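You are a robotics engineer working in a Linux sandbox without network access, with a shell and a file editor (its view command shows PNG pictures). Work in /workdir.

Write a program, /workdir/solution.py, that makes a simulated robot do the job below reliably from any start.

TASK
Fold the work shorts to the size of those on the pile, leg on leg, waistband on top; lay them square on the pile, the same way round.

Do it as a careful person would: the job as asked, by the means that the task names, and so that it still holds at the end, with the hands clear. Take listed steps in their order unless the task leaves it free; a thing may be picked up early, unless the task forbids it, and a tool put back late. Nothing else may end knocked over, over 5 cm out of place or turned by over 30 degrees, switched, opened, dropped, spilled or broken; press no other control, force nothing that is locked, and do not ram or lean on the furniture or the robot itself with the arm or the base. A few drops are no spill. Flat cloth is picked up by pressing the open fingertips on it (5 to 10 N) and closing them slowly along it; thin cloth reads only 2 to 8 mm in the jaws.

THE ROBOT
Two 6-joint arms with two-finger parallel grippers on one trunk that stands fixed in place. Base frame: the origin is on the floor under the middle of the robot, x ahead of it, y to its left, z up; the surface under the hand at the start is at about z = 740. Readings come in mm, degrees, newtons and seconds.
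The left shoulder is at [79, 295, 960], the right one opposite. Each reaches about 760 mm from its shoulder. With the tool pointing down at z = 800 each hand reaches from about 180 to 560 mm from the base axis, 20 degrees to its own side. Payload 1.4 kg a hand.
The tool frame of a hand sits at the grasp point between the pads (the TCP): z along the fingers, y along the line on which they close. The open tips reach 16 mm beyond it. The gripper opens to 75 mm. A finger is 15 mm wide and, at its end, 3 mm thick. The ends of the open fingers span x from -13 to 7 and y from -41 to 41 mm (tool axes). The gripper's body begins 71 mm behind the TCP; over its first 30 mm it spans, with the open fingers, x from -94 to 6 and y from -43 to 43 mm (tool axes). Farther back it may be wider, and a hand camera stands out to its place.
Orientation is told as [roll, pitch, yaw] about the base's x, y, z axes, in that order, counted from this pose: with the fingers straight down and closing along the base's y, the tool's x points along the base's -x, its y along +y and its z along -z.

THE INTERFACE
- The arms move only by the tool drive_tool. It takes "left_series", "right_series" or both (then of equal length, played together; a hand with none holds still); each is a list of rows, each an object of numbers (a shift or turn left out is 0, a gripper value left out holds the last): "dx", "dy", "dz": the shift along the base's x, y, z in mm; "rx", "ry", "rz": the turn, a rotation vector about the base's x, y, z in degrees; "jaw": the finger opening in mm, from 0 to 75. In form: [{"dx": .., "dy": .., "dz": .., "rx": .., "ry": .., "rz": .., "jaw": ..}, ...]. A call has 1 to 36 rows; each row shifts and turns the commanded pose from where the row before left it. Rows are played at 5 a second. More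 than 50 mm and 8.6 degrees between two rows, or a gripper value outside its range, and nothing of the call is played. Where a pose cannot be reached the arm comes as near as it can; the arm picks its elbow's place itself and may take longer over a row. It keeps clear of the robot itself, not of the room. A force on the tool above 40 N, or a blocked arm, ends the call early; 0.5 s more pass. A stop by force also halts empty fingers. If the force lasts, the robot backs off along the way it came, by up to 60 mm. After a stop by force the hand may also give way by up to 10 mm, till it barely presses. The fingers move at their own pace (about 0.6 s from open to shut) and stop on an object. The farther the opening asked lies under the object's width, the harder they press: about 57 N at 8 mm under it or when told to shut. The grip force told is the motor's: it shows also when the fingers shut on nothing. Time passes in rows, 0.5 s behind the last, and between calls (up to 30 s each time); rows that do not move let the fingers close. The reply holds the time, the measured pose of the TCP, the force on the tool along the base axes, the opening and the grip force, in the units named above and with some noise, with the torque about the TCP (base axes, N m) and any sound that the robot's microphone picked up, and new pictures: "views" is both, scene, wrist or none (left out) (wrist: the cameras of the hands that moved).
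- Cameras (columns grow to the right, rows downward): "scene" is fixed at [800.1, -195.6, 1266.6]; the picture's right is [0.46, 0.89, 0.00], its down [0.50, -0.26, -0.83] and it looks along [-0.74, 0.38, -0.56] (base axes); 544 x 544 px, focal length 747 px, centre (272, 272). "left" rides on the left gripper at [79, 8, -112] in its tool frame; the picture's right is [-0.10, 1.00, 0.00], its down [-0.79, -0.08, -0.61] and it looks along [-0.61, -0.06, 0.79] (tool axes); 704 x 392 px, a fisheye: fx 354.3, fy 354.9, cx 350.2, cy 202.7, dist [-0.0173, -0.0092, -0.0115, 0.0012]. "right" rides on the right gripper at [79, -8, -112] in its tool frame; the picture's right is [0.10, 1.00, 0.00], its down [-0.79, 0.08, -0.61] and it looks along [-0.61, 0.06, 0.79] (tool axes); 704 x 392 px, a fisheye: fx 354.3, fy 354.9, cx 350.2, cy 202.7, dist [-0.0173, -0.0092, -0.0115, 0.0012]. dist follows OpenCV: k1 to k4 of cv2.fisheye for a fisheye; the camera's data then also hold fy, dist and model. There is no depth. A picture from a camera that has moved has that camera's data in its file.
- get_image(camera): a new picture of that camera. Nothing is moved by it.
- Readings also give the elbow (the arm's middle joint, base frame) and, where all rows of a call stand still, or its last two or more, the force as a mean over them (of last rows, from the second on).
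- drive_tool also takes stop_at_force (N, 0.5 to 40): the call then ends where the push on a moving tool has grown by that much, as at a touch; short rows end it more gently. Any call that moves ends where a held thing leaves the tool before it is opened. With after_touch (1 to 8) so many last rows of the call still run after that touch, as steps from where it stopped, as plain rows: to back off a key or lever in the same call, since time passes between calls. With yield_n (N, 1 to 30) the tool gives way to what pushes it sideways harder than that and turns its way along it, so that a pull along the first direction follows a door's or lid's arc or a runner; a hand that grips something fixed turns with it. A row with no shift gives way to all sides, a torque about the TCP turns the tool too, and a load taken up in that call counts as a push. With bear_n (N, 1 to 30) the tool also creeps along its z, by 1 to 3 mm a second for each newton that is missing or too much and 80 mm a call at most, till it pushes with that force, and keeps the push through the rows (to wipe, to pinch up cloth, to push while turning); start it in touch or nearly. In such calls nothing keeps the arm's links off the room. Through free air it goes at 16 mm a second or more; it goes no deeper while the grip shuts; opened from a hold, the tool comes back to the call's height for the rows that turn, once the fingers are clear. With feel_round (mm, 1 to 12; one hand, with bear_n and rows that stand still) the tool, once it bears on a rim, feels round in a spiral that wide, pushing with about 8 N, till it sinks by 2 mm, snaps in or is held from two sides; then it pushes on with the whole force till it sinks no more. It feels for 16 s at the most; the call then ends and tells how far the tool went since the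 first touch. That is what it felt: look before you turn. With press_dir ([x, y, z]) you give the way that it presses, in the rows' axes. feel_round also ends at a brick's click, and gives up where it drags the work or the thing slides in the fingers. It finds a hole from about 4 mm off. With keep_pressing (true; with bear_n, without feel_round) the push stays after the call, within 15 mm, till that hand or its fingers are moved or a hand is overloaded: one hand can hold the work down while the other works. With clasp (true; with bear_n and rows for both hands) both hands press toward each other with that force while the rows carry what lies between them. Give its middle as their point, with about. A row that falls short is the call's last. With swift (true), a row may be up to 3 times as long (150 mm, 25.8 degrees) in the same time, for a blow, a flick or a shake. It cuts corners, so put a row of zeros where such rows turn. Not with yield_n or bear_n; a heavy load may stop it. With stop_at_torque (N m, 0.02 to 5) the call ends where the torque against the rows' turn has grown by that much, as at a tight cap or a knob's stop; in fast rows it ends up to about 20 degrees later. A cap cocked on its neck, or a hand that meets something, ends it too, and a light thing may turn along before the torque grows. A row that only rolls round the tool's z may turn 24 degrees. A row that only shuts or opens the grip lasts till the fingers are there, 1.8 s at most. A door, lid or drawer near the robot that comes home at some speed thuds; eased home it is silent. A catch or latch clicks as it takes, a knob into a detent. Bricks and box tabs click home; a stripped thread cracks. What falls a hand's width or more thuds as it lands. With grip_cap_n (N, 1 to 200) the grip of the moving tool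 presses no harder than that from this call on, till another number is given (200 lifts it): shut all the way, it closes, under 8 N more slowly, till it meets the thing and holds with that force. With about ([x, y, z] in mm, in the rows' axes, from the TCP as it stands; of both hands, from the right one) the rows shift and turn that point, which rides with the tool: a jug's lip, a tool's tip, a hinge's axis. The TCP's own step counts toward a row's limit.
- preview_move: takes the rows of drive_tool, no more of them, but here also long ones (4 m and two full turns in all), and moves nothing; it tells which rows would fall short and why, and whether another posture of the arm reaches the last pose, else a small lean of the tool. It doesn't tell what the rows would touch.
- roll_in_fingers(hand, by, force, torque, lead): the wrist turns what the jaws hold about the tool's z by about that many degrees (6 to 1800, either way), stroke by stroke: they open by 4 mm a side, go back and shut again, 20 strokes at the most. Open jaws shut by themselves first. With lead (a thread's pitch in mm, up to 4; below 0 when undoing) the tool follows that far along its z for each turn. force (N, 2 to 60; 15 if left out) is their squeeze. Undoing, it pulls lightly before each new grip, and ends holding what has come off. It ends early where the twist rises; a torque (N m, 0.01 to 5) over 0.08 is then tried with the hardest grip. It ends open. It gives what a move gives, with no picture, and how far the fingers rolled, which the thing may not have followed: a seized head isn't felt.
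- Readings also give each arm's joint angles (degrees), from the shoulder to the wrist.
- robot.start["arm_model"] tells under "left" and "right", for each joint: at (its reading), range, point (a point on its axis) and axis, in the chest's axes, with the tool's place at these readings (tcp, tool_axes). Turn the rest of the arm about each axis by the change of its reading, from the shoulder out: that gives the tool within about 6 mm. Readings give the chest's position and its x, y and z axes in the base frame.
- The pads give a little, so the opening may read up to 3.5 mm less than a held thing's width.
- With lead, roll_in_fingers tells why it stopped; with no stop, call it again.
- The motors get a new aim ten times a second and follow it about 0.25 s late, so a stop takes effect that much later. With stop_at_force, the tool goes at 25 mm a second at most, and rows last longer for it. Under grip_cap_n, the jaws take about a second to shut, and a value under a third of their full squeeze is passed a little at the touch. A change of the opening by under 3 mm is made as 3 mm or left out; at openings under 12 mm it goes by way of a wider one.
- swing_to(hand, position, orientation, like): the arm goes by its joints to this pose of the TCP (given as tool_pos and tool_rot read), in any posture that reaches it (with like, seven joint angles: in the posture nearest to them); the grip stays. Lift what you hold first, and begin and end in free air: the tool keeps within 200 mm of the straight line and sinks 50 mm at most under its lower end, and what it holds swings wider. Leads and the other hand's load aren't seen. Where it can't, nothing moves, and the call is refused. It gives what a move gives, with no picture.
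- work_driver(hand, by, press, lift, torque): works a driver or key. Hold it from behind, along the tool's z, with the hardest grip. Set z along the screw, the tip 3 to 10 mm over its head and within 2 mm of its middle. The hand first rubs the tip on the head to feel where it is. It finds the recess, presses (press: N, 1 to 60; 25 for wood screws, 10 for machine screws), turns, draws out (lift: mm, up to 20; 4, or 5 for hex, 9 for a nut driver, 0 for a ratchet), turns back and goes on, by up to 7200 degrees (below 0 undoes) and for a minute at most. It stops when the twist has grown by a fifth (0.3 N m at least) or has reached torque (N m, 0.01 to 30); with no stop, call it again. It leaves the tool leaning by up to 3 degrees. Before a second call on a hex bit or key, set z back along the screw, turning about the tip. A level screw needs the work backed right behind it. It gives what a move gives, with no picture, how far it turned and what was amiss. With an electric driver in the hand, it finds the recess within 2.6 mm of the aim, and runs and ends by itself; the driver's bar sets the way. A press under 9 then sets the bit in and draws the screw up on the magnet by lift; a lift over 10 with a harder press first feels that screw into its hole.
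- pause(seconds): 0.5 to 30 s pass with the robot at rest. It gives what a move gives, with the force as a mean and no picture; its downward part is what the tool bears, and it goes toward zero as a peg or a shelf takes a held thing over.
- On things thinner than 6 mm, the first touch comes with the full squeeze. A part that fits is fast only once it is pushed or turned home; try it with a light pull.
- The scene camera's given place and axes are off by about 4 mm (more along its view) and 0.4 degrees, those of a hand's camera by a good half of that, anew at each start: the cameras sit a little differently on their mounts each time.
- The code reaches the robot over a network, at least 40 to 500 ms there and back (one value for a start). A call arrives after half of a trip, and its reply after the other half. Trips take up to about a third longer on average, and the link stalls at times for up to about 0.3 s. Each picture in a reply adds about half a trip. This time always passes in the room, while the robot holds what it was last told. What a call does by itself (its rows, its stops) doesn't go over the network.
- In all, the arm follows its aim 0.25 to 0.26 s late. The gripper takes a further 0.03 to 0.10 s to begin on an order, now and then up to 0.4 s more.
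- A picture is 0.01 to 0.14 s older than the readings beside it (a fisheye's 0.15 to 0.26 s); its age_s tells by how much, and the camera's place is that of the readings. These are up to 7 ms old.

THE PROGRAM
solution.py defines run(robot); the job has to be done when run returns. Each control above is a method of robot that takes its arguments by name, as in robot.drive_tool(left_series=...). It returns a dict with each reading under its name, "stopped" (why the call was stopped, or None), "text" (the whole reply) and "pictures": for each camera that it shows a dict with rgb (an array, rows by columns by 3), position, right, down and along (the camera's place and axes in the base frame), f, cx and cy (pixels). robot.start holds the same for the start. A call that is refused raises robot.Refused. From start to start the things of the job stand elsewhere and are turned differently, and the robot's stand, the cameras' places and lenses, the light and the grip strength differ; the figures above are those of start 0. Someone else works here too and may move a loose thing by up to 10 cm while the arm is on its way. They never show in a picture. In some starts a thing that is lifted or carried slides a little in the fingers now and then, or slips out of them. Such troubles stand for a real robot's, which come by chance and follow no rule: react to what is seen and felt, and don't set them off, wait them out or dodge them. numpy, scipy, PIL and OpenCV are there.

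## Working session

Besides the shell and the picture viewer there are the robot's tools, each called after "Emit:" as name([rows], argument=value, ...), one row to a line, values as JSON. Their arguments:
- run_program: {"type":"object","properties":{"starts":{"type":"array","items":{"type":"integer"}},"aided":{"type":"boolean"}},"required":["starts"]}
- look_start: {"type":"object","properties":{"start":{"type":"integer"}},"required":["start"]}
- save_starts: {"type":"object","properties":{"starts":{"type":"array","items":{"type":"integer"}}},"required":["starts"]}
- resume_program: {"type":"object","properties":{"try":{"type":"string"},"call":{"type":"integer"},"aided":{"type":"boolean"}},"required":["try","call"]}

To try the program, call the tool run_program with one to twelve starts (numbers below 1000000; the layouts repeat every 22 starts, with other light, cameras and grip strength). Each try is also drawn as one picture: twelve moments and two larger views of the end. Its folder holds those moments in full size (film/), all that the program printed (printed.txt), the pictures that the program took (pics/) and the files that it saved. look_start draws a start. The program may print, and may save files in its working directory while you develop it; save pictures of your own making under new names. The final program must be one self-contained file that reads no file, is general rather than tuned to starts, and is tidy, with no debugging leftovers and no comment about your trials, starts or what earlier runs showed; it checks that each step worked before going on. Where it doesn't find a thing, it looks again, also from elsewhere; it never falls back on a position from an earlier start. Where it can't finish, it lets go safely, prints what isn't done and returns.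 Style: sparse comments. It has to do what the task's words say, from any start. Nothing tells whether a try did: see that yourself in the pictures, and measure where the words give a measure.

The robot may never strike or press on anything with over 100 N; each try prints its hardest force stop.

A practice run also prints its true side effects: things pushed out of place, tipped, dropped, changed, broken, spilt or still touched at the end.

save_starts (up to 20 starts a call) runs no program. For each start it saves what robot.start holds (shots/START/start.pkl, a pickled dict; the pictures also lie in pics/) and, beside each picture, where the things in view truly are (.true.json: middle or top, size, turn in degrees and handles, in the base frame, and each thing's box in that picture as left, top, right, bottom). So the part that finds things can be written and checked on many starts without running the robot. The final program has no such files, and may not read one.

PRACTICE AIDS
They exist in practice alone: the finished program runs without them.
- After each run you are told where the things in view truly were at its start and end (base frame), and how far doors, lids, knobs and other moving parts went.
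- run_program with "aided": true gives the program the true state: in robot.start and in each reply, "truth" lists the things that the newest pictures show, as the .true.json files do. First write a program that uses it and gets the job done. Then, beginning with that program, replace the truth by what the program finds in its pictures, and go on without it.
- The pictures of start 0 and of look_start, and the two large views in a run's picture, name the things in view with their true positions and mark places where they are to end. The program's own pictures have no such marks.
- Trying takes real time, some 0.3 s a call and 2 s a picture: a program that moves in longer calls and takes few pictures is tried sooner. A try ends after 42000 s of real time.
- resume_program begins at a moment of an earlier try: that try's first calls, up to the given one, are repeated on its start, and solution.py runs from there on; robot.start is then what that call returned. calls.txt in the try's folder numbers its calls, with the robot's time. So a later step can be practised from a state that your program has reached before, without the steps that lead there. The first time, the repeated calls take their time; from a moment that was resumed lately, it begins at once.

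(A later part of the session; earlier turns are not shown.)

```bash
cd /workdir && cat src/e_*.py
```

```text
def across(body, line, span, rise, roll=35):
    """Poses of both hands on the cross fold, the left one at the line's origin."""
    return body.pair_like((line.at(0, 0, rise), line.yaw - 90, 46, roll), (line.at(0, -span, rise), line.yaw - 90, 0, roll),
                          width=35, costs=(1.5, 1.5, 0.3))


class Landing:
    """How the shorts, hanging by their cross fold, come to lie on the pile.

    They are laid partly on the pile along a line that the left arm can follow, swung square
    about the left hand, and drawn home by the right hand alone, which they follow like a cart.
    """

    RUN, LOW, REACH = 280.0, 27.0, 762.0
    AXLE = np.array([0.62, -0.285])

    def __init__(self, body, pile, home, span, lengths):
        self.body, self.frame, self.home, self.span = body, pile.frame, np.array(home), span
        self.top = pile.height + 11 - TABLE
        self.drawbar = self.AXLE * [pile.length, pile.width] - self.home
        for _, *choice in sorted(self.choices(), key=lambda choice: choice[0])[:20]:
            try:
                self.plan(*choice, *lengths)
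                return
            except Trouble:
                continue
        raise Trouble("the pile is out of reach")

    def choices(self):
        """Ways within the arms' length: cost, end of the laying line, its turn after the swing, and the way home."""
        left, right = (self.body.arms[hand].base for hand in HANDS)
        for draw in range(60, 271, 15):
            for aside in range(-20, draw // 2, 5):
                start = self.home + spin(heading(self.drawbar)) @ [draw, aside]
                for slew in range(0, 60, 2):
                    # The cloth trails the hands, so they swing a little past square.
                    past = -min(slew / 8, 3.5)
                    line = Frame(self.frame.world(start + spin(past) @ [0, self.span]), self.frame.yaw + slew)
                    ends = line.world([[0, 0], [self.RUN, 0], [self.RUN, -self.span]])
                    spare = self.REACH - np.linalg.norm(ends - [left, left, right], axis=1)
                    if spare.min() > 0:
                        strain = max(slew - 30, 0) + 0.3 * max(17 - spare[0], 0) + max(270 - line.origin[0], 0)
                        detour, way = min((self.way_home(start, bend) for bend in np.arange(-0.3, 0.8, 0.1)), key=lambda x: x[0])
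                        yield slew + draw / 8 + strain + detour, line, self.frame.yaw + past, way
                        break

    def way_home(self, start, bend):
        """A bent way for the right hand, and its cost, which grows if the shorts would end askew."""
        corner = start + (self.home - start) * [0.5 - bend, 0.5 + bend]
        way = np.vstack([np.linspace(start, corner, 11)[1:], np.linspace(corner, self.home, 11)[1:]])
        axle = start + self.drawbar
        for point in way:
            axle = point + (axle - point) * np.linalg.norm(self.drawbar) / np.linalg.norm(axle - point)
        return 12 * abs(heading(axle - self.home) - heading(self.drawbar)) + 50 * bend ** 2, way[4::5]

    def plan(self, line, swung, way, waist, legs):
        low = self.top + self.LOW
        profile = [(self.RUN, waist - 2), (self.RUN, waist - 42), (250, waist - 72), (210, legs - 44), (165, legs - 66),
                   (120, legs - 94), (70, 80), (30, 45), (0, self.LOW)]
        self.laying = [across(self.body, Frame(line.world([run, 0]), line.yaw), self.span, self.top + rise)
                       for run, rise in profile]
        self.squaring = [across(self.body, Frame(line.origin, yaw), self.span, low) for yaw in np.linspace(line.yaw, swung, 5)[1:]]
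        self.drawing = [self.drawn_to(self.frame.at(*point, low)) for point in way]
        self.info = line.origin, wrap(line.yaw - self.frame.yaw), self.frame.local(self.squaring[-1]["right"][0]) - self.home, way[1] - self.home

    def drawn_to(self, place):
        return {"right": self.body.arms["right"].pose_like(place, self.frame.yaw - 90, 0, 35, width=35, costs=(1, 1, 0.5))}


class Job:
    SURVEY = [((520, 200, 935), -20, 20), ((300, 450, 960), -5, -8), ((310, 230, 960), -95, 0)]
    HEM_GRIP, WAIST_GRIP, HOVER = 62.0, 33.0, 45.0
    SKEW, OFF, HEM_OFF, LEAST = 5.0, -3.0, 2.0, 2.8
    HOME = np.array([30.0, -16.0])

    def __init__(self, robot):
        self.body = Body(robot)
        self.arms, self.eyes = self.body.arms, Eyes(self.body)
        self.left_to_do = "the shorts are neither folded nor on the pile"

    def run(self):
        self.survey()
        self.persist(self.fold_lengthwise, self.find_open)
        self.find_halved()
        self.left_to_do = "the shorts lie leg on leg but are not folded across or on the pile"
        self.persist(self.fold_across, self.find_halved)
        self.inspect()

    def persist(self, step, find):
        for attempt in range(3):
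            try:
                return step(attempt)
            except Again as reason:
                print(f"Once more: {reason}.")
                find()
        step(3)

    # Looking

    def pictures(self):
        return [self.eyes.locate(shot) for shot in self.eyes.shots()]

    def look(self, *stations):
        shots = []
        for station in stations:
            poses = {hand: self.arms[hand].pose_like(*view, width=OPEN) for hand, view in station.items()}
            self.body.swing(poses, jaw=14, views="both", rest=1)
            shots += self.pictures()
        return shots

    def look_over(self, centre, attempt):
        x, y = np.clip(centre, [400, -120], [500, 150]) + np.multiply(attempt, [-15, 0])
        side, z = 200 + 35 * attempt, 975 + 20 * attempt
        return self.look({"left": ((x + 45, y + side, z), -28, 0), "right": ((x + 45, y - side, z), 28, 0)},
                         {"left": ((x - 110, y + side, z), -88, -8), "right": ((x - 110, y - side - 30, z), 88, -8)})

    def look_at_pile(self, attempt=0):
        x, y = max(self.pile_centre[0], 300) + 20 * attempt, self.pile_centre[1]
        places = [(x, max(y + side, self.arms["right"].wall + 200), 990 + 20 * attempt) for side in (120, -50)]
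        shots = self.look(*({"right": (place, -90, -25)} for place in places))
        return [shot for shot in shots if shot.arm is self.arms["right"]]

    def survey(self):
        shots = self.eyes.shots()
        for (x, y, z), yaw, lean in self.SURVEY:
            self.body.swing({"left": ((x, y, z), aim(yaw, lean)), "right": ((x, -y, z), aim(-yaw, lean))},
                            views="both" if y > 400 else "wrist", rest=1)
            shots += self.eyes.shots()
        self.eyes.calibrate(shots)
        self.arms["right"].wall = table_end(shots)
        pieces = patches(*cloth_map(shots))
        if len(pieces) < 2:
            shots = self.look_over((450, 120), 1) + self.look_over((450, -120), 2)
            pieces = patches(*cloth_map(shots))
        if len(pieces) < 2:
            raise Trouble("the shorts and their pile are not both to be seen")
        self.centre, self.pile_centre = (cells.mean(axis=0) for cells, _ in pieces[:2])
        self.shorts = None
        self.find_open(shots)

    def find_open(self, shots=()):
        for attempt in range(3):
            pieces = patches(*cloth_map(shots or self.look_over(self.centre, attempt)))
            shots = ()
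            if not pieces:
                continue
            cells, self.rim = pieces[0]
            self.centre, self.lie = cells.mean(axis=0), Shorts(cells, self.rim)
            if self.lie.flat:
                self.shorts = self.shorts or self.lie
                return
        raise Trouble("the shorts are not seen to lie open and flat")

    def find_halved(self):
        shorts = self.shorts
        seam = np.arange(shorts.crotch, shorts.length)
        outline = np.vstack([shorts.rim[shorts.rim[:, 1] < 0], np.c_[seam, 0 * seam]])
        for attempt in range(3):
            centre = self.half.world(outline.mean(axis=0))
            pieces = patches(*cloth_map(self.look_over(centre, attempt)))
            if not pieces:
                continue
            cells, self.rim = min(pieces, key=lambda piece: np.linalg.norm(piece[0].mean(axis=0) - centre))
            guess = Frame(self.half.origin + cells.mean(axis=0) - centre, self.half.yaw)
            self.half, self.share = fit_outline(outline, self.rim, guess)
            if self.share > 0.7:
                u, v = self.half.local(self.rim).T
                self.ends = np.percentile(u[np.abs(v + 110) < 50], [20, 80])
                return
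        raise Trouble("the legs do not lie on each other")

    def find_pile(self):
        for attempt in range(3):
            self.pile = Pile(self.shorts, self.look_at_pile(attempt), self.pile_centre)
            self.pile_centre = self.pile.centre
            if self.pile.found:
                return
        raise Trouble("the pile's edges are not to be made out")

    def pile_moved(self):
        """Takes up the pile's new place if the last pictures show it elsewhere."""
        shots = [shot for shot in self.pictures() if shot.arm is self.arms["right"]]
        seen = Pile(self.shorts, shots, self.pile_centre, self.pile)
        corners = [[0, 0], [self.pile.length, -self.pile.width]]
        if not seen.found or np.abs(seen.frame.world(corners) - self.pile.frame.world(corners)).max() < 16:
            return False
        self.pile, self.pile_centre = seen, seen.centre
        return True

    # Gripping

    def grip_pose(self, hand, place, yaw, lean=0.0, width=OPEN):
        return self.arms[hand].pose_like(place, yaw, lean, width=width, costs=(4, 1, 0), rise=self.HOVER)

    def clear_of(self, poses, aside):
        return {hand: self.arms[hand].pose_like(place + [0, aside if hand == "left" else -aside, 130],
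                                                *angles_of(axes) * [1, 0.7, 1], width=OPEN)
                for hand, (place, axes) in poses.items()}

    def approach(self, poses, others=None):
        """Hovers over the grips and makes sure that the cloth still lies where it was seen."""
        high = self.clear_of(poses, 50)
        self.body.swing({**high, **(others or {})}, jaw=OPEN)
        self.body.swing(raised(poses, self.HOVER), views="both", rest=1)
        blue, seen = cloth_map(self.pictures())
        away = cKDTree(self.rim).query(border(blue > 0, seen & (blue <= 0)))[0]
        self.away = away[away < 110]
        if len(self.away) > 150 and np.percentile(self.away, 45) > 12:
            self.body.swing(high)
            raise Again("the shorts have been moved")

    def pinch(self, poses, width, force):
        """Presses the open fingertips on the cloth, closes them along it and lifts it a little."""
        body = self.body
        body.move(raised(poses, 18), step=15, jaw=width)
        body.settle(poses)
        body.move(poses, step=6, push=-2 * UP)
        body.press(poses, force)
        if not body.jaws(poses, np.multiply(width, [0.8, 0.6, 0.4, 0, 0]), tries=1):
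            body.press(poses, force)
            body.jaws(poses, [0, 0])
        grips = {hand: (self.arms[hand].pose()[0], axes) for hand, (_, axes) in poses.items()}
        body.move(raised(grips, 30), step=10, push=1.5 * UP)
        return grips

    def make_sure(self, hand, least, most, *pinches):
        """Spreads the pinched cloth out again unless the hand's opening fits the layers that it is to hold."""
        if least < self.arms[hand].width < most:
            return
        for grips in pinches:
            self.spread(grips)
        raise Again(f"the {hand} hand missed some of the cloth")

    def spread(self, grips):
        full = {hand: pose for hand, pose in grips.items() if self.arms[hand].holds()}
        if full:
            self.body.move(raised(full, 2), step=8, push=-2 * UP)
            self.body.press(full, 7)
        self.body.jaws(grips, [20, 40, 60, OPEN])
        self.body.move(raised(grips, self.HOVER), step=15, push=0 * UP)
        self.body.swing(self.clear_of(grips, 90))

    def carry(self, *stages, **options):
        self.body.move(*stages, **options)
        for hand in stages[-1]:
            if not self.arms[hand].holds():
                raise Trouble(f"the cloth slipped from the {hand} hand")

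    def drop_ridge(self, grips):
        self.body.move(raised(grips, 14), step=15, push=0 * UP)
        self.body.jaws(grips, [20, 40])
        self.body.move(raised(grips, 70))

    # Leg on leg

    def bring_near(self, attempt):
        """Draws the shorts toward the left arm till it reaches their waistband."""
        frame = self.lie.frame
        waist = frame.world([self.shorts.length - self.WAIST_GRIP, 0]) - self.arms["left"].base
        if np.linalg.norm(waist) < 672:
            return False
        way = spin(90 + np.clip(0.4 * (frame.origin[0] - 190), -20, 40))[:, 0]
        far = min(range(0, 300, 5), key=lambda length: max(np.linalg.norm(waist + length * way), 640))
        along, across = way @ spin(frame.yaw)
        u = np.clip(0.45 * self.shorts.length + 250 * along / across, 50, self.shorts.length - 50)
        poses = {"left": self.grip_pose("left", frame.at(u, self.lie.half_width(u) - 42, 2), frame.yaw, width=45)}
        self.approach(poses)
        grips = self.pinch(poses, 45, 8 + 2 * attempt)
        self.make_sure("left", 1, OPEN, grips)
        grips = {"left": self.arms["left"].pose_like(grips["left"][0] + np.r_[far * way, 0], *angles_of(poses["left"][1]), rise=70)}
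        self.body.move(raised(grips, 25), step=15)
        self.drop_ridge(grips)
        self.centre = self.centre + far * way
        self.find_open()
        return True

    def left_aside(self):
        return {"left": self.arms["left"].pose_like((520, max(self.centre[1], 0) + 280, 920), -20, 30)}

    def close_legs(self, attempt):
        """A pinch at the crotch draws the legs together, so that one grip spans both inseams."""
        frame = self.lie.frame
        if self.lie.between_legs(self.HEM_GRIP)[1] < 32:
            return False
        poses = {"right": self.grip_pose("right", frame.at(self.shorts.crotch + 12, 0, 2), frame.yaw)}
        self.approach(poses, self.left_aside())
        self.drop_ridge(self.pinch(poses, OPEN, 8 + 2 * attempt))
        self.find_open()
        return True

    def grip_centre_seam(self, attempt):
        frame, force = self.lie.frame, 8 + 2 * attempt
        middle = self.lie.between_legs(self.HEM_GRIP)[0]
        hem = {"right": self.grip_pose("right", frame.at(self.HEM_GRIP, middle + self.HEM_OFF, 2), frame.yaw)}
        waist = {"left": self.grip_pose("left", frame.at(self.shorts.length - self.WAIST_GRIP, self.OFF, 2), frame.yaw, 30)}
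        self.approach(hem, self.left_aside())
        hem = self.pinch(hem, 72, force)
        self.make_sure("right", 2.6, 7 + 3 * attempt, hem)

        # The right wrist leans away to let the left arm pass.
        place, (yaw, lean, _) = hem["right"][0] + 22 * UP, angles_of(hem["right"][1])
        passing = [self.arms["left"].joints_for(*raised(waist, rise)["left"]) for rise in (0, self.HOVER)]
        for roll in range(0, 41, 8):
            aside = self.arms["right"].pose_like(place, yaw, lean, roll)
            if min(self.body.gap({"left": q, "right": self.arms["right"].joints_for(*aside)}, 40) for q in passing) > 60:
                break
        self.body.move({"right": aside})
        self.body.swing(raised(waist, self.HOVER))
        waist = self.pinch(waist, OPEN, force)
        self.make_sure("left", 4 if attempt < 2 else 1, OPEN, waist, hem)
        return {**waist, **hem}, roll

    def fold_lengthwise(self, attempt):
        """Hangs the shorts by their centre seam and lays them down sideways, one leg on the other."""
        for prepare in (self.bring_near, self.close_legs):
            if prepare(attempt):
                prepare(attempt)
        grips, aside = self.grip_centre_seam(attempt)
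        span = np.linalg.norm(grips["left"][0] - grips["right"][0]) - 3
        leans = {hand: angles_of(axes)[1] for hand, (_, axes) in grips.items()}
        hem = self.shorts.half_width(0) - 70
        waist = self.shorts.half_width(self.shorts.length) - 32

        def held(x, y, yaw, hem_rise, waist_rise, rolls=(0, 0)):
            line = Frame([x, y], yaw)
            far = line.at(np.sqrt(span ** 2 - (hem_rise - waist_rise) ** 2), 0, waist_rise)
            return self.body.pair_like((far, yaw - 9, min(leans["left"], 44), rolls[0]),
                                       (line.at(0, 0, hem_rise), yaw, leans["right"], rolls[1]), costs=(1, 1.5, 0.7))

        def laid(share, hem_rise, waist_rise, roll=0):
            return held(*first + share * (last - first), hem_rise, waist_rise, (roll, roll))

        first, last = np.array([340.0, -270.0, 33.0]), np.array([245.0, 110.0, 26.0])
        x, y, _ = grips["right"][0]
        self.body.move(held(x + 10, y - 30, self.lie.frame.yaw + 6, 130, 110, (0, aside)),
                       held(x + 40, y - 90, 15, hem + 45, waist + 60, (0, aside)), laid(0, hem + 45, waist + 55), rest=2)
        hanging = all(arm.holds() for arm in self.arms.values())
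        self.body.move(laid(0.03, hem + 35, waist + 36), laid(0.2, hem + 4, waist + 15), step=20)
        self.body.move(laid(0.42, hem - 32, waist - 2), laid(0.62, hem - 80, waist - 20), step=20)
        self.body.move(laid(0.78, hem - 145, waist - 62, -10), laid(0.91, 52, 50, -20), laid(1, 20, 20, -25), step=20, push=0 * UP)
        self.body.jaws(HANDS, [25, 50])
        self.body.move(laid(1.07, 28, 28, -20), laid(1.1, 100, 100, -10), step=20)
        self.half = Frame(Frame(last[:2], last[2]).world([-self.HEM_GRIP, 60]), last[2] - 5)
        if not hanging:
            print("The shorts slipped from a hand while they hung.")

    # Across, and onto the pile

    def fold_across(self, attempt):
        """Hangs the halved shorts by their cross fold and lays them on the pile, legs first."""
        self.find_pile()
        half, body = self.half, self.body
        waist = self.pile.length - 12
        legs = self.shorts.length - waist
        fold, inset = self.ends.mean() + (legs - waist) / 2, 30 + 5 * attempt
        outer = inset + 15 - self.shorts.half_width(legs)
        poses = {"left": self.grip_pose("left", half.at(fold, -inset, 4), half.yaw - 90, 46),
                 "right": self.grip_pose("right", half.at(fold - self.SKEW, outer, 4), half.yaw - 90)}
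        self.approach(poses)
        grips = self.pinch(poses, OPEN, 9 + 2 * attempt)
        self.make_sure("left", self.LEAST, OPEN, grips)
        self.make_sure("right", 5 if attempt < 3 else 1, OPEN, grips)

        place = grips["left"][0][:2]
        span = np.linalg.norm(place - grips["right"][0][:2]) - 1
        self.carry(across(body, Frame(place, half.yaw), span, 150, 5),
                   across(body, Frame(place + [20, -20], half.yaw), span, waist + 30, 20),
                   across(body, Frame(place + [130, -170], half.yaw), span, waist + 30, 20), step=20, views="wrist", rest=1)
        self.pile_moved()
        gathered = max(self.shorts.length - np.ptp(self.ends) - 15, 0)
        home = self.HOME + [0.4 * gathered, half.local(grips["right"][0])[1]]
        landing = self.plan = Landing(body, self.pile, home, span, (waist, legs))
        self.carry(landing.laying[0], rest=2)
        self.left_to_do = "the folded shorts do not lie square on the pile"
        body.move(*landing.laying[1:-3], step=20)
        body.move(*landing.laying[-3:], step=20, push=0.4 * UP)
        body.move(*landing.squaring, step=12)
        self.release("left", landing.squaring[-1], [-12, 45, 18], [0, 90, 110])
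        self.draw_home(landing)
        self.release("right", landing.drawing[-1], [-35, 0, 22], [-35, 20, 110])

    def draw_home(self, landing):
        arm = self.arms["right"]
        for stage in landing.drawing:
            goal = stage["right"][0]
            pull = goal - arm.aimed()[0]
            self.carry(stage, step=12, push=pull / np.linalg.norm(pull) + 0.4 * UP)
        for _ in range(2):
            short = (goal - arm.pose()[0]) * [1, 1, 0]
            if np.linalg.norm(short) > 4:
                self.carry(landing.drawn_to(arm.aimed()[0] + 0.8 * np.clip(short, -15, 15)))

    def release(self, hand, poses, *shifts):
        """Opens a hand and draws it off the fold by shifts along the pile's axes."""
        place, axes = poses[hand]
        self.body.jaws([hand], [20, 35])
        places = place + np.array(shifts) @ turn([0, 0, self.pile.frame.yaw]).T
        self.body.move(*({hand: self.arms[hand].pose_like(spot, *angles_of(axes), width=35, costs=(1, 1, 0.5))} for spot in places),
                       step=20, push=0 * UP)

    def inspect(self):
        self.body.swing({"left": self.arms["left"].pose_like((400, 150, 960), -30, 10)})
        shots = self.look_at_pile()
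        self.body.swing({"right": self.arms["right"].pose_like((330, -200, 990), 0, 0)})
        overhang = self.out = self.pile.overhang(shots)
        self.shots = shots
        if overhang is None:
            raise Trouble("the pile is not to be seen")
        if overhang.max() > 25:
            raise Trouble(f"they reach {overhang.max():.0f} mm beyond its edge")


def run(robot):
    job = Job(robot)
    try:
        job.run()
        print("The shorts are folded and lie on the pile.")
    except (Trouble, robot.Refused) as trouble:
        print(f"Not done: {job.left_to_do} ({trouble}).")
        job.body.let_go()
```

```bash
cd /workdir && cat src/dev.py exp.py rep.sh dry.py; cat t46.py; sh rep.sh 029 'OPEN|GRIP|REL'
```

```text
import time, pickle, os, re, builtins
np.set_printoptions(precision=1,suppress=True,linewidth=200)
def print(*a,**k):
    with open('out.txt','a') as f: builtins.print(*a,file=f)
def which(): return int(re.search(r'start(\d+)',os.getcwd())[1])
DEV=dict(n=0,t0=time.time(),log=[],truth=None,pile=None,call=0)
def dev_keep(r,body=None):
    if r.get('pictures'):
        pickle.dump(dict(body.reply if body else {},**r),open(f"rep{DEV['call']:03d}.pkl",'wb'))
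    for t in r.get('truth') or []:
        if t.get('name')=='work shorts': DEV['truth']=t; print('   T',np.int32(t['own_corners']).tolist(),'neck',np.int32(t['neck']),'top',t['top_z'],'open',t['lies_open'])
        elif t['centre'][2]>756: DEV['pile']=t
_drive=Body.drive; _init=Body.__init__
def dev_init(s,robot):
    _init(s,robot); dev_keep(robot.start)
def dev_drive(s,series,**o):
    st={h:(s.arms[h].goal.copy(),s.arms[h].command.copy(),s.arms[h].push.copy()) for h in HANDS}
    ok=_drive(s,series,**o); r=s.reply; DEV['call']+=1
    print(f"#{DEV['call']} t {r['t']} real {time.time()-DEV['t0']:.0f} rows {len(next(iter(series.values())))} gap {s.gap({h:a.q for h,a in s.arms.items()},max(a.width for a in s.arms.values())):.0f}",(r['stopped'] or '')[:150])
    for h in series:
        a=s.arms[h]; p,R=a.pose(); g,G,_=a.true_chain(st[h][0])
        print(f"    {h[0]} {p} err{p-g}{turn_vector(R@G.T)} F{r[h+'_contact_force']} w{r[h+'_width']} g{r[h+'_finger_force']}")
    for l in r['text'].split('\n'):
        if 'reach' in l or 'sound' in l or 'heard' in l: print('    !!',l[:220])
    DEV['log'].append(dict({k:v for k,v in r.items() if k!='pictures'},st=st,series=series,o=o)); pickle.dump(DEV['log'],open('log.pkl','wb'))
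    dev_keep(r)
    return ok
Body.drive=dev_drive; Body.__init__=dev_init
def final_look(j,poses):
    S=[]
    for g in poses:
        j.body.swing({h:j.arms[h].pose_like(*v,width=75) for h,v in g.items()},jaw={h:14 for h in g},views='both',rest=1); S+=j.look()
    return S
def mosaic(shots,name,height=TABLE+6):
    G=np.dstack(np.meshgrid(np.arange(850,100,-1.),np.arange(500,-850,-1.),indexing='ij'))
    acc=np.zeros(G.shape[:2]+(3,)); tot=np.zeros(G.shape[:2])
    for s in shots:
        clear=cv2.morphologyEx((s.cloth|s.wood).astype(np.uint8),cv2.MORPH_CLOSE,np.ones((11,11)))
        clear=cv2.erode(cv2.morphologyEx(clear,cv2.MORPH_OPEN,np.ones((9,9))),np.ones((5,5)))
        rise=s.place[2]-height; far=((G-s.place[:2])**2).sum(2)+rise**2
        w=s.from_above(clear,G,height)*(rise**2/far)**14
        acc+=w[...,None]*s.from_above(s.rgb,G,height); tot+=w
    im=(acc/np.maximum(tot,1e-300)[...,None]).astype(np.uint8)[...,::-1].copy()
    for x in range(200,850,100):
        for y in range(-800,500,100): cv2.circle(im,(500-y,850-x),2,(0,255,255) if y else (0,0,255),-1)
    cv2.imwrite(name,im)
def resumed(robot,d,call):
    d='/workdir/runs/'+d; now=robot.start
    def load(n): return pickle.load(open(f'{d}/rep{n:03d}.pkl','rb'))
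    class R:
        start=load(0)
        def __getattr__(s,n): return getattr(robot,n)
    j=Job(R()); shots=[]
    for n in range(4):
        r=load(n)
        for a in j.arms.values(): a.read(r)
        shots+=j.eyes.shots(r)
    j.eyes.calibrate(shots); j.first=shots
    L=pickle.load(open(d+'/log.pkl','rb'))[call-1]
    for h,a in j.arms.items():
        a.read(now); a.goal,a.command,a.push=L['st'][h]
    j.body.reply=now; dev_keep({'truth':L.get('truth')}); DEV['call']=call
    return j
def rel():
    T=DEV['pile']; psi=T['yaw']+90; Q=Frame(Frame(T['centre'][:2],psi).world([-139,158]),psi)
    print('REL',Q.local(np.array(DEV['truth']['own_corners']+[DEV['truth']['neck']])).round().astype(int).tolist(),DEV['truth']['top_z'],'C',Q.local(np.array(DEV['truth']['corners'])).round().astype(int).tolist(),T['centre'],T['yaw'])
    return Q
VAR={}
def after(name,f):
    g=getattr(Job,name)
    def h(s,*a,**k):
        print('>>',name)
        try: r=g(s,*a,**k)
        except Trouble:
            if name in('inspect','find_halved'): f(s,None)
            raise
        f(s,r); return r
    setattr(Job,name,h)
def tr(F):
    T=DEV['truth']
    return (F.local(np.array(T['own_corners']+[T['neck']])).round().astype(int).tolist(),T['top_z']) if T else ''
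def d_look(s,r): DEV['S']=r
def d_open(s,r):
    L=s.lie; print('OPEN',L.frame.origin,round(L.frame.yaw,1),'len',round(L.length),'crotch',round(L.crotch,1),'gap',np.array(L.between_legs(62)),'wall',s.arms['right'].wall,tr(L.frame))
    if DEV.get('S'): mosaic(DEV['S'],'open.png')
def d_half(s,r): print('HALF',s.half.origin,round(s.half.yaw,1),round(s.share,2),getattr(s,'ends',0),tr(s.half)); mosaic(DEV['S'],'half.png')
def d_pile(s,r):
    p=s.pile; print('PILE',p.centre,round(p.frame.yaw,1),'L',round(p.length),'h',round(p.height),round(p.share,2),round(p.cover,2),DEV['pile'] and (DEV['pile']['centre'],DEV['pile']['yaw']+90))
def d_end(s,r):
    mosaic(s.shots,'end.png',780); print('OUT',s.out,*(np.round(x) for x in s.plan.info),s.plan.home)
    if DEV['pile']: rel()
after('look_over',d_look); after('find_open',d_open); after('find_halved',d_half); after('find_pile',d_pile); after('inspect',d_end)
after('approach',lambda s,r:print('AWAY',len(s.away),len(s.away) and np.percentile(s.away,[25,45,65])))
after('pinch',lambda s,r:print('GRIP',{h:(p.round().tolist(),angles_of(R).round().tolist(),s.arms[h].width) for h,(p,R) in r.items()}))
after('release',lambda s,r:DEV['pile'] and rel())
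_run=run
def run(robot):
    for k,v in VAR.get(which(),{}).items(): setattr(Job if hasattr(Job,k) else Landing,k,v)
    try: _run(robot)
    except Exception:
        import traceback; print(traceback.format_exc()); raise

_pi=Pile.__init__
def pi(s,*a):
    _pi(s,*a)
    if len(a)>3: print('AGAIN',s.found,s.centre-a[3].centre,getattr(s,'share',0),getattr(s,'cover',0))
Pile.__init__=pi
for d in runs/$1_*; do echo "== $d $(cat $d/printed.txt | tr '\n' ' ' | cut -c1-400)"; grep -hE "^($2)" $d/out.txt | cut -c1-200; grep -h '!!' $d/out.txt | head -2; grep -h REL $d/out.txt | tail -1 | sed 's/\] \[[0-9]*\.0.*//'; done
# kinematic dry run of src/[a-e]: no cloth, no pictures
import sys,pickle,os,glob,json,builtins,inspect
src=''.join(open(f).read() for f in sorted(glob.glob('src/[a-e]_*.py')))
V=int(os.environ.get('V',0)); N=float(os.environ.get('N',0)); FAIL=eval(os.environ.get('FAIL','[]'))
PILES={1:(464,-594,-81),10:(422,-550,-102),17:(410,-508,-93),20:(405,-562,-92),3:(446,-542,-95),4:(412,-527,-80),14:(426,-531,-88),0:(331,-448,-99),2:(338,-514,-86),5:(372,-531,-76),6:(320,-429,-90),7:(433,-532,-96),8:(372,-511,-86),9:(437,-601,-93),11:(457,-582,-79),12:(361,-455,-94),13:(429,-529,-85),15:(315,-536,-96),16:(318,-520,-86),18:(374,-576,-91),19:(350,-551,-106),21:(396,-558,-82)}
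for k0 in map(int,sys.argv[1:]):
    G={}; exec(src,G); np=G['np']; k=k0%22; np.set_printoptions(precision=0,suppress=True,linewidth=200); rng=np.random.default_rng(k0); Frame=G['Frame']
    st=pickle.load(open(f'shots/{k}/start.pkl','rb'))
    T=[t for f in glob.glob(f'shots/{k}/**/*.true.json',recursive=True) for t in (lambda j:j if isinstance(j,list) else j.get('things',j.get('truth')))(json.load(open(f))) if t['name']=='work shorts'][0]
    class R:
        start=st
        class Refused(Exception): pass
    W=dict(o=np.array([T['own_corners'][0][0],T['neck'][1]])+N*rng.normal(size=2)*[2,2],gap=50,n=0,hold=None); wall=T['neck'][1]-765; low=dict(gap=(999,),clear=(999,),wall=(999,),far=(999,),jump=(0,))
    B=G['Body']; play=B.play
    def fplay(s,paths,**o):
        who='/'.join(f'{f.function}:{f.lineno}' for f in inspect.stack()[2:4])
        n=len(next(iter(paths.values()))); w=max([a.width for a in s.arms.values()]+[o.get('jaw') or 0])
        gs=[s.gap({h:paths[h][i] if h in paths else a.goal for h,a in s.arms.items()},w) for i in range(n)]
        cl=min(s.arms[h].clearance(*s.arms[h].true_chain(q)[:2],s.arms[h].width) for h in paths for q in paths[h])
        bl=[s.arms[h].balls(q+s.arms[h].offsets,s.arms[h].width) for h in paths for q in paths[h]]
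        wl=min((c[:,1]-r).min() for c,r in bl)-wall; fw=945-max((c[:,0]+r).max() for c,r in bl)
        wr=min(s.arms[h].links(q+s.arms[h].offsets)[2][3,1] for h in paths for q in paths[h])-wall
        for key,v in dict(gap=min(gs),clear=cl,wall=min(wl,wr-75),far=fw).items(): low[key]=min(low[key],(round(v),who))
        if V: print('  play',n,who,'gap',round(min(gs)),round(gs[-1]),'clear',round(cl),'wall',round(wl),round(wr),*[f'{h[0]} {s.arms[h].true_chain(p[-1])[0]}{G["angles_of"](s.arms[h].true_chain(p[-1])[1])}' for h,p in paths.items()])
        return play(s,paths,**o)
    def drive(s,series,**o):
        for h,rows in series.items():
            a=s.arms[h]; a.q=a.goal.copy()
            for r in rows: a.width=r.get('jaw',a.width)
            if rows[-1].get('jaw')==0:
                W['n']+=1; a.width=2 if W['n'] in FAIL else 5.5
                if h=='right': W['gap']=10
        return True
    B.play=fplay; B.drive=drive
    J=G['Job']; job=J(R)
    class Sh:
        rim=np.array([[0,-317.],[480,-197],[480,-1],[0,-35]])
        def __init__(s,*a):
            s.frame=Frame(job.centre-[220,0],N*rng.normal()); s.length=479; s.crotch=185; s.flat=1
        def half_width(s,u): return np.interp(u,[0,100,180,200,300,400,450,480],[317,311,295,285,267,223,199,197])
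        def between_legs(s,u): return 0,W['gap']
    class Pi:
        found=1; overhang=lambda s,x:np.zeros(4); length=275; height=761; width=316
        def __init__(s,*a):
            if len(a)>3: s.found=0
            s.centre=np.array(PILES[k][:2])+[0,6]+N*rng.normal(size=2)*[2,2]; y=PILES[k][2]+90-1.4; s.frame=Frame(Frame(s.centre,y).world([-137.5,158]),y)
        def beyond(s,p): return np.zeros(300)
        def sights(s,*a): return np.zeros((300,3)),np.ones((300,3))
        def rim(s,*a): return np.zeros((300,2))
    G['Shorts']=Sh; G['Pile']=Pi; G['cloth_map']=lambda *a:(np.zeros(G['GRID'].shape[:2]),np.zeros(G['GRID'].shape[:2],bool)); G['table_end']=lambda s:wall+N*rng.normal()*5+5
    def calib(s,*a):
        for arm in s.body.arms.values(): arm.set_offsets(N*rng.normal(size=6)*[.4,.3,1,4,2,3.5])
    G['Eyes'].shots=lambda s,*a:[]; G['Eyes'].calibrate=calib
    def patches(*a):
        c=job.half.world([325,-2]) if hasattr(job,'half') else getattr(job,'centre',W['o']+[220,0])
        return [(c[None],Frame([165,145],21).world([[0,-110]]*3+[[479,-110]]*3)),(np.array([PILES[k][:2]],float),np.zeros((2,2)))]
    G['patches']=patches; G['fit_outline']=lambda o,r,f:(Frame([165,145]+N*rng.normal(size=2)*7,21+N*rng.normal()*1.5),1)
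    try: job.run()
    except G['Trouble'] as e: print('TROUBLE',e)
    p=getattr(job,'plan',None)
    print('START',k0,W['o'],PILES[k],*(np.round(x) for x in (p.info if p else [])),*[f'{a} {b}' for a,b in low.items() if b[0]<dict(gap=48,clear=4,wall=35,far=30,jump=-1)[a]],flush=True)
exec(open('t42.py').read().split("if __name__=='__main__':\n for")[0])
for n,d in enumerate(sys.argv[1:]):
    if not os.path.exists(d+'/log.pkl'): continue
    L=pickle.load(open(d+'/log.pkl','rb')); out=[]
    for i,l in enumerate(L[:-1]):
        hs=[h for h in l['series'] if jawrows(l,h)[-1]==0]
        if hs: out.append(f"{l['t']-L[i-1]['t']:.1f}s"+('*' if l['stopped'] else '')+''.join(f" {h[0]}{l[h+'_width']}/{l[h+'_finger_force']:.0f}>{L[i+1][h+'_width']}/{L[i+1][h+'_finger_force']:.0f}" for h in hs))
    print(d[14:],' | '.join(out))
== runs/029_start198 
OPEN [187.  82.] -0.2 len 480 crotch 185.0 gap [-0.7 54.8] wall -682.0 ([[2, 315], [4, -319], [484, -198], [481, 195], [483, 0]], 758.0)
GRIP {'right': ([382.0, 80.0, 745.0], [-0.0, 9.0, 0.0], 4.0)}
OPEN [187.4  89.1] -0.9 len 478 crotch 6.5 gap [0. 0.] wall -682.0 ([[-6, 280], [-2, -278], [469, -199], [469, 191], [483, -2]], 770.0)
GRIP {'right': ([247.0, 89.0, 746.0], [-1.0, -9.0, 0.0], 3.8)}
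GRIP {'left': ([636.0, 74.0, 749.0], [-1.0, 39.0, 0.0], 6.7)}
GRIP {'left': ([385.0, 193.0, 746.0], [-67.0, 46.0, 0.0], 7.4), 'right': ([456.0, -5.0, 744.0], [-67.0, -0.0, 0.0], 7.2)}
REL [[236, -274], [226, -263], [310, -154], [302, -160], [304, 19]] 824.0 C [[59, -231], [236, -274], [311, 24], [68, 34]] [331.0, -448.0, 764.0] -99.0
REL [[200, -317], [188, -306], [269, -196], [271, -203], [270, -21]] 806.0 C [[-5, -269], [200, -317], [274, -17], [18, -16]] [331.0, -448.0, 764.0] -99.0
REL [[200, -317], [188, -306], [269, -196], [271, -203], [270, -21]] 806.0 C [[-5, -269], [200, -317], [274, -17], [18, -16]] [331.0, -448.0, 764.0] -99.0
REL [[200, -317], [188, -306], [269, -196], [271, -203], [270, -21]] 806.0 C [[-5, -269], [200, -317], [274, -17], [18, -16]
== runs/029_start199 
OPEN [240.7 -71.1] -0.2 len 480 crotch 183.3 gap [ 0.1 52.6] wall -826.0 ([[-2, 318], [0, -316], [480, -195], [478, 198], [479, 3]], 758.0)
GRIP {'left': ([362.0, 193.0, 742.0], [-0.0, -0.0, 0.0], 4.5)}
OPEN [201.  49.] 0.2 len 469 crotch 171.0 gap [ 5.4 68. ] wall -826.0 ([[10, 330], [10, -327], [466, -198], [467, 197], [467, 2]], 757.0)
GRIP {'right': ([396.0, 54.0, 743.0], [0.0, 3.0, 0.0], 4.5)}
OPEN [195.6  51.2] -0.2 len 470 crotch -1.6 gap [0. 0.] wall -826.0 ([[4, 291], [3, -287], [457, -190], [452, 193], [471, 4]], 780.0)
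GRIP {'right': ([258.0, 56.0, 744.0], [-0.0, -6.0, 0.0], 4.9)}
GRIP {'left': ([644.0, 44.0, 747.0], [-0.0, 42.0, 0.0], 7.0)}
GRIP {'left': ([378.0, 177.0, 748.0], [-68.0, 46.0, 0.0], 7.3), 'right': ([449.0, -15.0, 743.0], [-68.0, -0.0, 0.0], 7.7)}
REL [[316, -155], [292, -168], [378, -29], [364, -30], [363, 153]] 820.0 C [[115, 139], [136, -138], [316, -155], [364, 155]] [464.0, -594.0, 764.0] -81.0
REL [[211, -316], [189, -324], [275, -195], [267, -190], [276, -12]] 802.0 C [[23, -3], [-2, -274], [211, -316], [276, -12]] [464.0, -594.0, 764.0] -81.0
REL [[211, -316], [189, -324], [275, -195], [267, -190], [276, -12]] 802.0 C [[23, -3], [-2, -274], [211, -316], [276, -12]] [464.0, -594.0, 764.0] -81.0
REL [[211, -316], [189, -324], [275, -195], [267, -190], [276, -12]] 802.0 C [[23, -3], [-2, -274], [211, -316], [276, -12]
== runs/029_start200 
OPEN [190.  -19.1] -0.0 len 480 crotch 184.0 gap [-0.5 53.8] wall -782.0 ([[0, 316], [0, -318], [480, -199], [479, 194], [480, -1]], 758.0)
GRIP {'right': ([385.0, -19.0, 742.0], [-0.0, -0.0, 0.0], 4.2)}
OPEN [188. -20.] -0.0 len 478 crotch -4.0 gap [0. 0.] wall -782.0 ([[-7, 265], [-6, -265], [461, -195], [461, 192], [481, 0]], 783.0)
GRIP {'right': ([249.0, -18.0, 743.0], [-0.0, -9.0, 0.0], 4.2)}
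GRIP {'left': ([641.0, -27.0, 755.0], [-4.0, 51.0, 0.0], 5.2)}
GRIP {'left': ([375.0, 199.0, 745.0], [-70.0, 46.0, 0.0], 7.5), 'right': ([446.0, 3.0, 743.0], [-70.0, -0.0, 0.0], 6.6)}
REL [[275, -231], [247, -260], [324, -134], [304, -143], [314, 37]] 819.0 C [[73, 51], [66, -225], [285, -228], [316, 46]] [338.0, -514.0, 764.0] -86.0
REL [[236, -283], [200, -313], [276, -182], [265, -192], [260, -7]] 797.0 C [[5, -11], [8, -289], [242, -278], [259, 0]] [338.0, -514.0, 764.0] -86.0
REL [[236, -283], [200, -313], [276, -182], [265, -192], [260, -7]] 797.0 C [[5, -11], [8, -289], [242, -278], [259, 0]] [338.0, -514.0, 764.0] -86.0
REL [[236, -283], [200, -313], [276, -182], [265, -192], [260, -7]] 797.0 C [[5, -11], [8, -289], [242, -278], [259, 0]
== runs/029_start202 
OPEN [187.8 -19.2] -0.4 len 481 crotch 186.1 gap [-0.5 55.1] wall -772.0 ([[0, 316], [5, -318], [484, -195], [480, 198], [482, 3]], 758.0)
GRIP {'right': ([384.0, -18.0, 742.0], [-0.0, -0.0, 0.0], 3.1)}
OPEN [190. -25.] 0.0 len 474 crotch 6.0 gap [0. 0.] wall -772.0 ([[-3, 279], [-2, -279], [466, -190], [463, 196], [479, 4]], 776.0)
GRIP {'right': ([253.0, -24.0, 743.0], [0.0, -9.0, 0.0], 3.7)}
GRIP {'left': ([641.0, -33.0, 749.0], [-4.0, 51.0, 0.0], 5.6)}
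GRIP {'left': ([382.0, 192.0, 747.0], [-68.0, 46.0, 0.0], 6.9), 'right': ([446.0, -4.0, 743.0], [-68.0, -0.0, 0.0], 5.0)}
GRIP {'left': ([377.0, 183.0, 747.0], [-68.0, 46.0, 0.0], 7.2), 'right': ([436.0, -6.0, 742.0], [-68.0, -0.0, 0.0], 5.2)}
REL [[265, -229], [225, -244], [308, -125], [289, -118], [296, 43]] 830.0 C [[58, 48], [52, -225], [265, -229], [298, 52]] [412.0, -527.0, 764.0] -80.0
REL [[222, -271], [183, -287], [262, -169], [246, -162], [251, 11]] 802.0 C [[4, 5], [-5, -273], [222, -271], [253, 14]] [411.0, -527.0, 764.0] -80.0
REL [[222, -271], [183, -287], [262, -169], [246, -162], [251, 11]] 802.0 C [[4, 5], [-5, -273], [222, -271], [253, 14]] [411.0, -527.0, 764.0] -80.0
REL [[222, -271], [183, -287], [262, -169], [246, -162], [251, 11]] 802.0 C [[4, 5], [-5, -273], [222, -271], [253, 14]
== runs/029_start203 
OPEN [187.2 -18.8] -0.2 len 482 crotch 184.8 gap [ 0.5 55.1] wall -784.0 ([[2, 316], [4, -318], [483, -198], [481, 195], [483, 0]], 758.0)
GRIP {'right': ([383.0, -18.0, 740.0], [-0.0, -0.0, 0.0], 7.5)}
OPEN [190.  -21.1] -0.0 len 474 crotch 4.0 gap [0. 0.] wall -784.0 ([[-1, 281], [0, -283], [465, -195], [461, 192], [478, 1]], 771.0)
GRIP {'right': ([251.0, -18.0, 742.0], [-0.0, -9.0, 0.0], 3.8)}
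GRIP {'left': ([642.0, -34.0, 749.0], [-0.0, 48.0, 0.0], 7.0)}
GRIP {'left': ([386.0, 186.0, 750.0], [-69.0, 46.0, 0.0], 8.5), 'right': ([451.0, -8.0, 743.0], [-69.0, -0.0, 0.0], 8.0)}
REL [[252, -253], [231, -270], [318, -126], [301, -126], [297, 45]] 821.0 C [[58, 39], [74, -245], [252, -253], [298, 54]] [372.0, -531.0, 764.0] -76.0
REL [[208, -308], [183, -321], [274, -183], [263, -182], [262, -2]] 805.0 C [[11, -16], [1, -284], [208, -308], [263, -1]] [372.0, -532.0, 764.0] -76.0
REL [[208, -308], [183, -321], [274, -183], [263, -182], [262, -2]] 805.0 C [[11, -16], [1, -284], [208, -308], [263, -1]] [372.0, -532.0, 764.0] -76.0
REL [[208, -308], [183, -321], [274, -183], [263, -182], [262, -2]] 805.0 C [[11, -16], [1, -284], [208, -308], [263, -1]
== runs/029_start205 
OPEN [188.2 -20.8] -0.2 len 480 crotch 183.8 gap [-0.  53.6] wall -782.0 ([[1, 318], [3, -316], [482, -196], [480, 197], [482, 2]], 758.0)
GRIP {'right': ([382.0, -20.0, 742.0], [-0.0, -0.0, 0.0], 3.9)}
OPEN [189.  -20.1] -0.5 len 472 crotch 473.0 gap [0. 0.] wall -782.0 ([[-4, 281], [-2, -277], [464, -189], [461, 195], [476, 4]], 776.0)
GRIP {'right': ([250.0, -18.0, 743.0], [-0.0, -9.0, 0.0], 3.5)}
GRIP {'left': ([637.0, -33.0, 749.0], [-0.0, 45.0, 0.0], 8.2)}
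GRIP {'left': ([382.0, 191.0, 744.0], [-70.0, 46.0, 0.0], 6.4), 'right': ([447.0, -9.0, 743.0], [-70.0, -0.0, 0.0], 8.2)}
REL [[256, -261], [222, -271], [322, -140], [303, -132], [311, 39]] 821.0 C [[58, -236], [256, -261], [311, 39], [69, 42]] [427.0, -535.0, 764.0] -97.0
REL [[220, -308], [186, -318], [279, -179], [273, -173], [264, 1]] 806.0 C [[13, -296], [220, -308], [264, 1], [15, -13]] [427.0, -535.0, 764.0] -97.0
REL [[220, -308], [186, -318], [279, -179], [273, -173], [264, 1]] 806.0 C [[13, -296], [220, -308], [264, 1], [15, -13]] [427.0, -535.0, 764.0] -97.0
REL [[220, -308], [186, -318], [279, -179], [273, -173], [264, 1]] 806.0 C [[13, -296], [220, -308], [264, 1], [15, -13]
== runs/029_start206 
OPEN [190.  -20.1] 0.0 len 478 crotch 184.0 gap [ 0.1 54. ] wall -776.0 ([[0, 317], [0, -317], [480, -198], [479, 195], [480, 0]], 758.0)
GRIP {'right': ([385.0, -20.0, 742.0], [0.0, -0.0, 0.0], 6.5)}
OPEN [191.4 -22. ] 0.2 len 471 crotch 0.6 gap [0. 0.] wall -776.0 ([[-1, 282], [-4, -281], [460, -195], [460, 190], [476, 0]], 773.0)
GRIP {'right': ([250.0, -21.0, 742.0], [0.0, -6.0, 0.0], 3.6)}
GRIP {'left': ([638.0, -28.0, 745.0], [0.0, 48.0, 0.0], 7.1)}
GRIP {'left': ([378.0, 189.0, 744.0], [-70.0, 46.0, 0.0], 8.3), 'right': ([444.0, -4.0, 744.0], [-70.0, -0.0, 0.0], 8.0)}
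REL [[235, -259], [211, -274], [317, -136], [302, -131], [306, 43]] 826.0 C [[68, 36], [64, -240], [235, -259], [307, 47]] [372.0, -511.0, 764.0] -86.0
REL [[201, -298], [177, -312], [276, -171], [271, -167], [262, 15]] 808.0 C [[20, 0], [6, -281], [201, -298], [262, 15]] [372.0, -511.0, 764.0] -86.0
REL [[201, -298], [177, -312], [276, -171], [271, -167], [262, 15]] 808.0 C [[20, 0], [6, -281], [201, -298], [262, 15]] [372.0, -511.0, 764.0] -86.0
REL [[201, -298], [177, -312], [276, -171], [271, -167], [262, 15]] 808.0 C [[20, 0], [6, -281], [201, -298], [262, 15]
== runs/029_start208 
OPEN [188.9 -17.9] -0.2 len 480 crotch 183.1 gap [-1.6 51.1] wall -782.0 ([[0, 315], [2, -319], [482, -198], [479, 195], [481, 0]], 758.0)
GRIP {'right': ([381.0, -14.0, 743.0], [-0.0, -0.0, 0.0], 4.5)}
OPEN [188.9 -14.2] -0.7 len 472 crotch -0.9 gap [0. 0.] wall -782.0 ([[-1, 280], [0, -279], [461, -193], [459, 189], [476, 0]], 780.0)
GRIP {'right': ([252.0, -13.0, 744.0], [-1.0, -6.0, 0.0], 3.6)}
GRIP {'left': ([637.0, -31.0, 749.0], [-1.0, 48.0, 0.0], 6.9)}
GRIP {'left': ([377.0, 191.0, 745.0], [-69.0, 46.0, 0.0], 8.4), 'right': ([449.0, -3.0, 744.0], [-69.0, -0.0, 0.0], 6.9)}
REL [[262, -242], [242, -240], [326, -128], [314, -134], [324, 45]] 821.0 C [[76, -213], [270, -239], [325, 53], [86, 61]] [422.0, -550.0, 764.0] -102.0
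REL [[217, -296], [196, -294], [279, -177], [275, -184], [270, 1]] 802.0 C [[3, -267], [224, -292], [271, 6], [22, 0]] [422.0, -550.0, 764.0] -102.0
REL [[217, -296], [196, -294], [279, -177], [275, -184], [270, 1]] 802.0 C [[3, -267], [224, -292], [271, 6], [22, 0]] [422.0, -550.0, 764.0] -102.0
REL [[217, -296], [196, -294], [279, -177], [275, -184], [270, 1]] 802.0 C [[3, -267], [224, -292], [271, 6], [22, 0]
== runs/029_start209 
OPEN [188. -70.] 0.0 len 481 crotch 186.0 gap [ 0.2 54.3] wall -830.0 ([[2, 317], [2, -317], [482, -198], [481, 195], [482, 0]], 758.0)
GRIP {'left': ([403.0, 173.0, 740.0], [0.0, -0.0, 0.0], 2.2)}
OPEN [188.3  19.8] -0.9 len 475 crotch 59.8 gap [ 0.1 13.1] wall -830.0 ([[-4, 257], [2, -297], [461, -185], [461, 183], [479, -14]], 770.0)
GRIP {'right': ([250.0, 22.0, 743.0], [-1.0, -9.0, 0.0], 3.2)}
GRIP {'left': ([637.0, 7.0, 744.0], [-1.0, 42.0, 0.0], 6.7)}
GRIP {'left': ([382.0, 182.0, 745.0], [-67.0, 46.0, 0.0], 7.4), 'right': ([455.0, -13.0, 743.0], [-67.0, -0.0, 0.0], 7.0)}
REL [[303, -157], [275, -185], [366, -59], [362, -66], [374, 105]] 825.0 C [[120, 118], [110, -155], [274, -189], [373, 114]] [457.0, -582.0, 764.0] -79.0
REL [[214, -290], [175, -313], [269, -198], [277, -199], [291, -32]] 814.0 C [[34, -1], [2, -285], [214, -290], [292, -22]] [457.0, -582.0, 764.0] -79.0
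REL [[214, -290], [175, -313], [269, -198], [277, -199], [291, -32]] 814.0 C [[34, -1], [2, -285], [214, -290], [292, -22]] [457.0, -582.0, 764.0] -79.0
REL [[214, -290], [175, -313], [269, -198], [277, -199], [291, -32]] 814.0 C [[34, -1], [2, -285], [214, -290], [292, -22]
== runs/029_start211 
OPEN [186.1 -20. ] -0.0 len 483 crotch 187.9 gap [ 0.1 55.6] wall -786.0 ([[4, 317], [4, -317], [484, -198], [483, 195], [484, 0]], 758.0)
GRIP {'right': ([384.0, -20.0, 741.0], [-0.0, -0.0, 0.0], 7.7)}
OPEN [188.9 -20.1] -0.2 len 475 crotch -0.9 gap [0. 0.] wall -786.0 ([[-1, 282], [2, -283], [464, -193], [462, 193], [479, 2]], 772.0)
GRIP {'right': ([249.0, -17.0, 743.0], [-0.0, -9.0, 0.0], 3.6)}
GRIP {'left': ([638.0, -29.0, 745.0], [-0.0, 48.0, 0.0], 4.9)}
GRIP {'left': ([378.0, 194.0, 744.0], [-69.0, 46.0, 0.0], 8.1), 'right': ([451.0, -7.0, 742.0], [-69.0, -0.0, 0.0], 6.2)}
REL [[253, -260], [233, -273], [317, -155], [307, -143], [318, 32]] 816.0 C [[69, 29], [51, -235], [253, -260], [318, 32]] [429.0, -529.0, 764.0] -85.0
REL [[212, -300], [193, -312], [273, -195], [274, -183], [276, -6]] 807.0 C [[17, -11], [1, -283], [212, -300], [276, -6]] [429.0, -529.0, 764.0] -85.0
REL [[212, -300], [193, -312], [273, -195], [274, -183], [276, -6]] 807.0 C [[17, -11], [1, -283], [212, -300], [276, -6]] [429.0, -529.0, 764.0] -85.0
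REL [[212, -300], [193, -312], [273, -195], [274, -183], [276, -6]] 807.0 C [[17, -11], [1, -283], [212, -300], [276, -6]
== runs/029_start213 
OPEN [187.2 -21.1] -0.2 len 481 crotch 182.8 gap [ 1.3 53.8] wall -786.0 ([[2, 318], [4, -316], [484, -195], [481, 198], [483, 3]], 758.0)
GRIP {'right': ([382.0, -21.0, 742.0], [-0.0, -0.0, 0.0], 7.6)}
OPEN [190.6 -19. ] -0.2 len 473 crotch 3.4 gap [0. 0.] wall -786.0 ([[-3, 280], [3, -274], [459, -193], [460, 192], [476, 1]], 775.0)
GRIP {'right': ([252.0, -16.0, 742.0], [-0.0, -6.0, 0.0], 4.1)}
GRIP {'left': ([641.0, -28.0, 747.0], [-0.0, 48.0, 0.0], 4.9)}
GRIP {'left': ([378.0, 191.0, 744.0], [-69.0, 46.0, 0.0], 7.6), 'right': ([454.0, -5.0, 745.0], [-69.0, -0.0, 0.0], 9.9)}
REL [[258, -253], [229, -261], [308, -157], [295, -152], [313, 22]] 824.0 C [[46, -216], [258, -253], [315, 21], [64, 35]] [315.0, -536.0, 764.0] -96.0
REL [[219, -294], [191, -303], [266, -196], [262, -191], [275, -16]] 808.0 C [[-5, -270], [219, -294], [275, -16], [24, -6]] [315.0, -536.0, 764.0] -96.0
REL [[219, -294], [191, -303], [266, -196], [262, -191], [275, -16]] 808.0 C [[-5, -270], [219, -294], [275, -16], [24, -6]] [315.0, -536.0, 764.0] -96.0
REL [[219, -294], [191, -303], [266, -196], [262, -191], [275, -16]] 808.0 C [[-5, -270], [219, -294], [275, -16], [24, -6]
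== runs/029_start215 
OPEN [236.  32.] -0.0 len 482 crotch 186.0 gap [-0.1 54.3] wall -734.0 ([[4, 315], [4, -319], [484, -200], [483, 193], [484, -2]], 758.0)
GRIP {'left': ([369.0, 292.0, 740.0], [-0.0, -0.0, 0.0], 4.0)}
OPEN [219.7  92.1] 0.5 len 470 crotch 174.3 gap [ 0.9 71. ] wall -734.0 ([[15, 326], [14, -332], [471, -201], [471, 193], [472, -2]], 758.0)
GRIP {'right': ([421.0, 100.0, 747.0], [0.0, 18.0, 0.0], 4.0)}
OPEN [211.1  95.9] -0.2 len 477 crotch 10.9 gap [0. 0.] wall -734.0 ([[11, 284], [7, -287], [470, -195], [464, 192], [482, 0]], 777.0)
GRIP {'right': ([273.0, 103.0, 746.0], [-0.0, -0.0, 0.0], 6.4)}
GRIP {'left': ([665.0, 88.0, 749.0], [-0.0, 45.0, 0.0], 5.2)}
GRIP {'left': ([391.0, 188.0, 746.0], [-67.0, 46.0, 0.0], 7.2), 'right': ([465.0, -2.0, 745.0], [-67.0, -0.0, 0.0], 6.8)}
REL [[255, -248], [226, -271], [306, -159], [303, -143], [313, 35]] 819.0 C [[61, -239], [255, -248], [313, 35], [71, 45]] [410.0, -508.0, 764.0] -92.0
REL [[213, -296], [183, -317], [265, -205], [270, -189], [268, -11]] 800.0 C [[-9, -276], [213, -296], [268, -11], [19, -3]] [410.0, -508.0, 764.0] -92.0
REL [[213, -296], [183, -317], [265, -205], [270, -189], [268, -11]] 800.0 C [[-9, -276], [213, -296], [268, -11], [19, -3]] [410.0, -508.0, 764.0] -92.0
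REL [[213, -296], [183, -317], [265, -205], [270, -189], [268, -11]] 800.0 C [[-9, -276], [213, -296], [268, -11], [19, -3]
```

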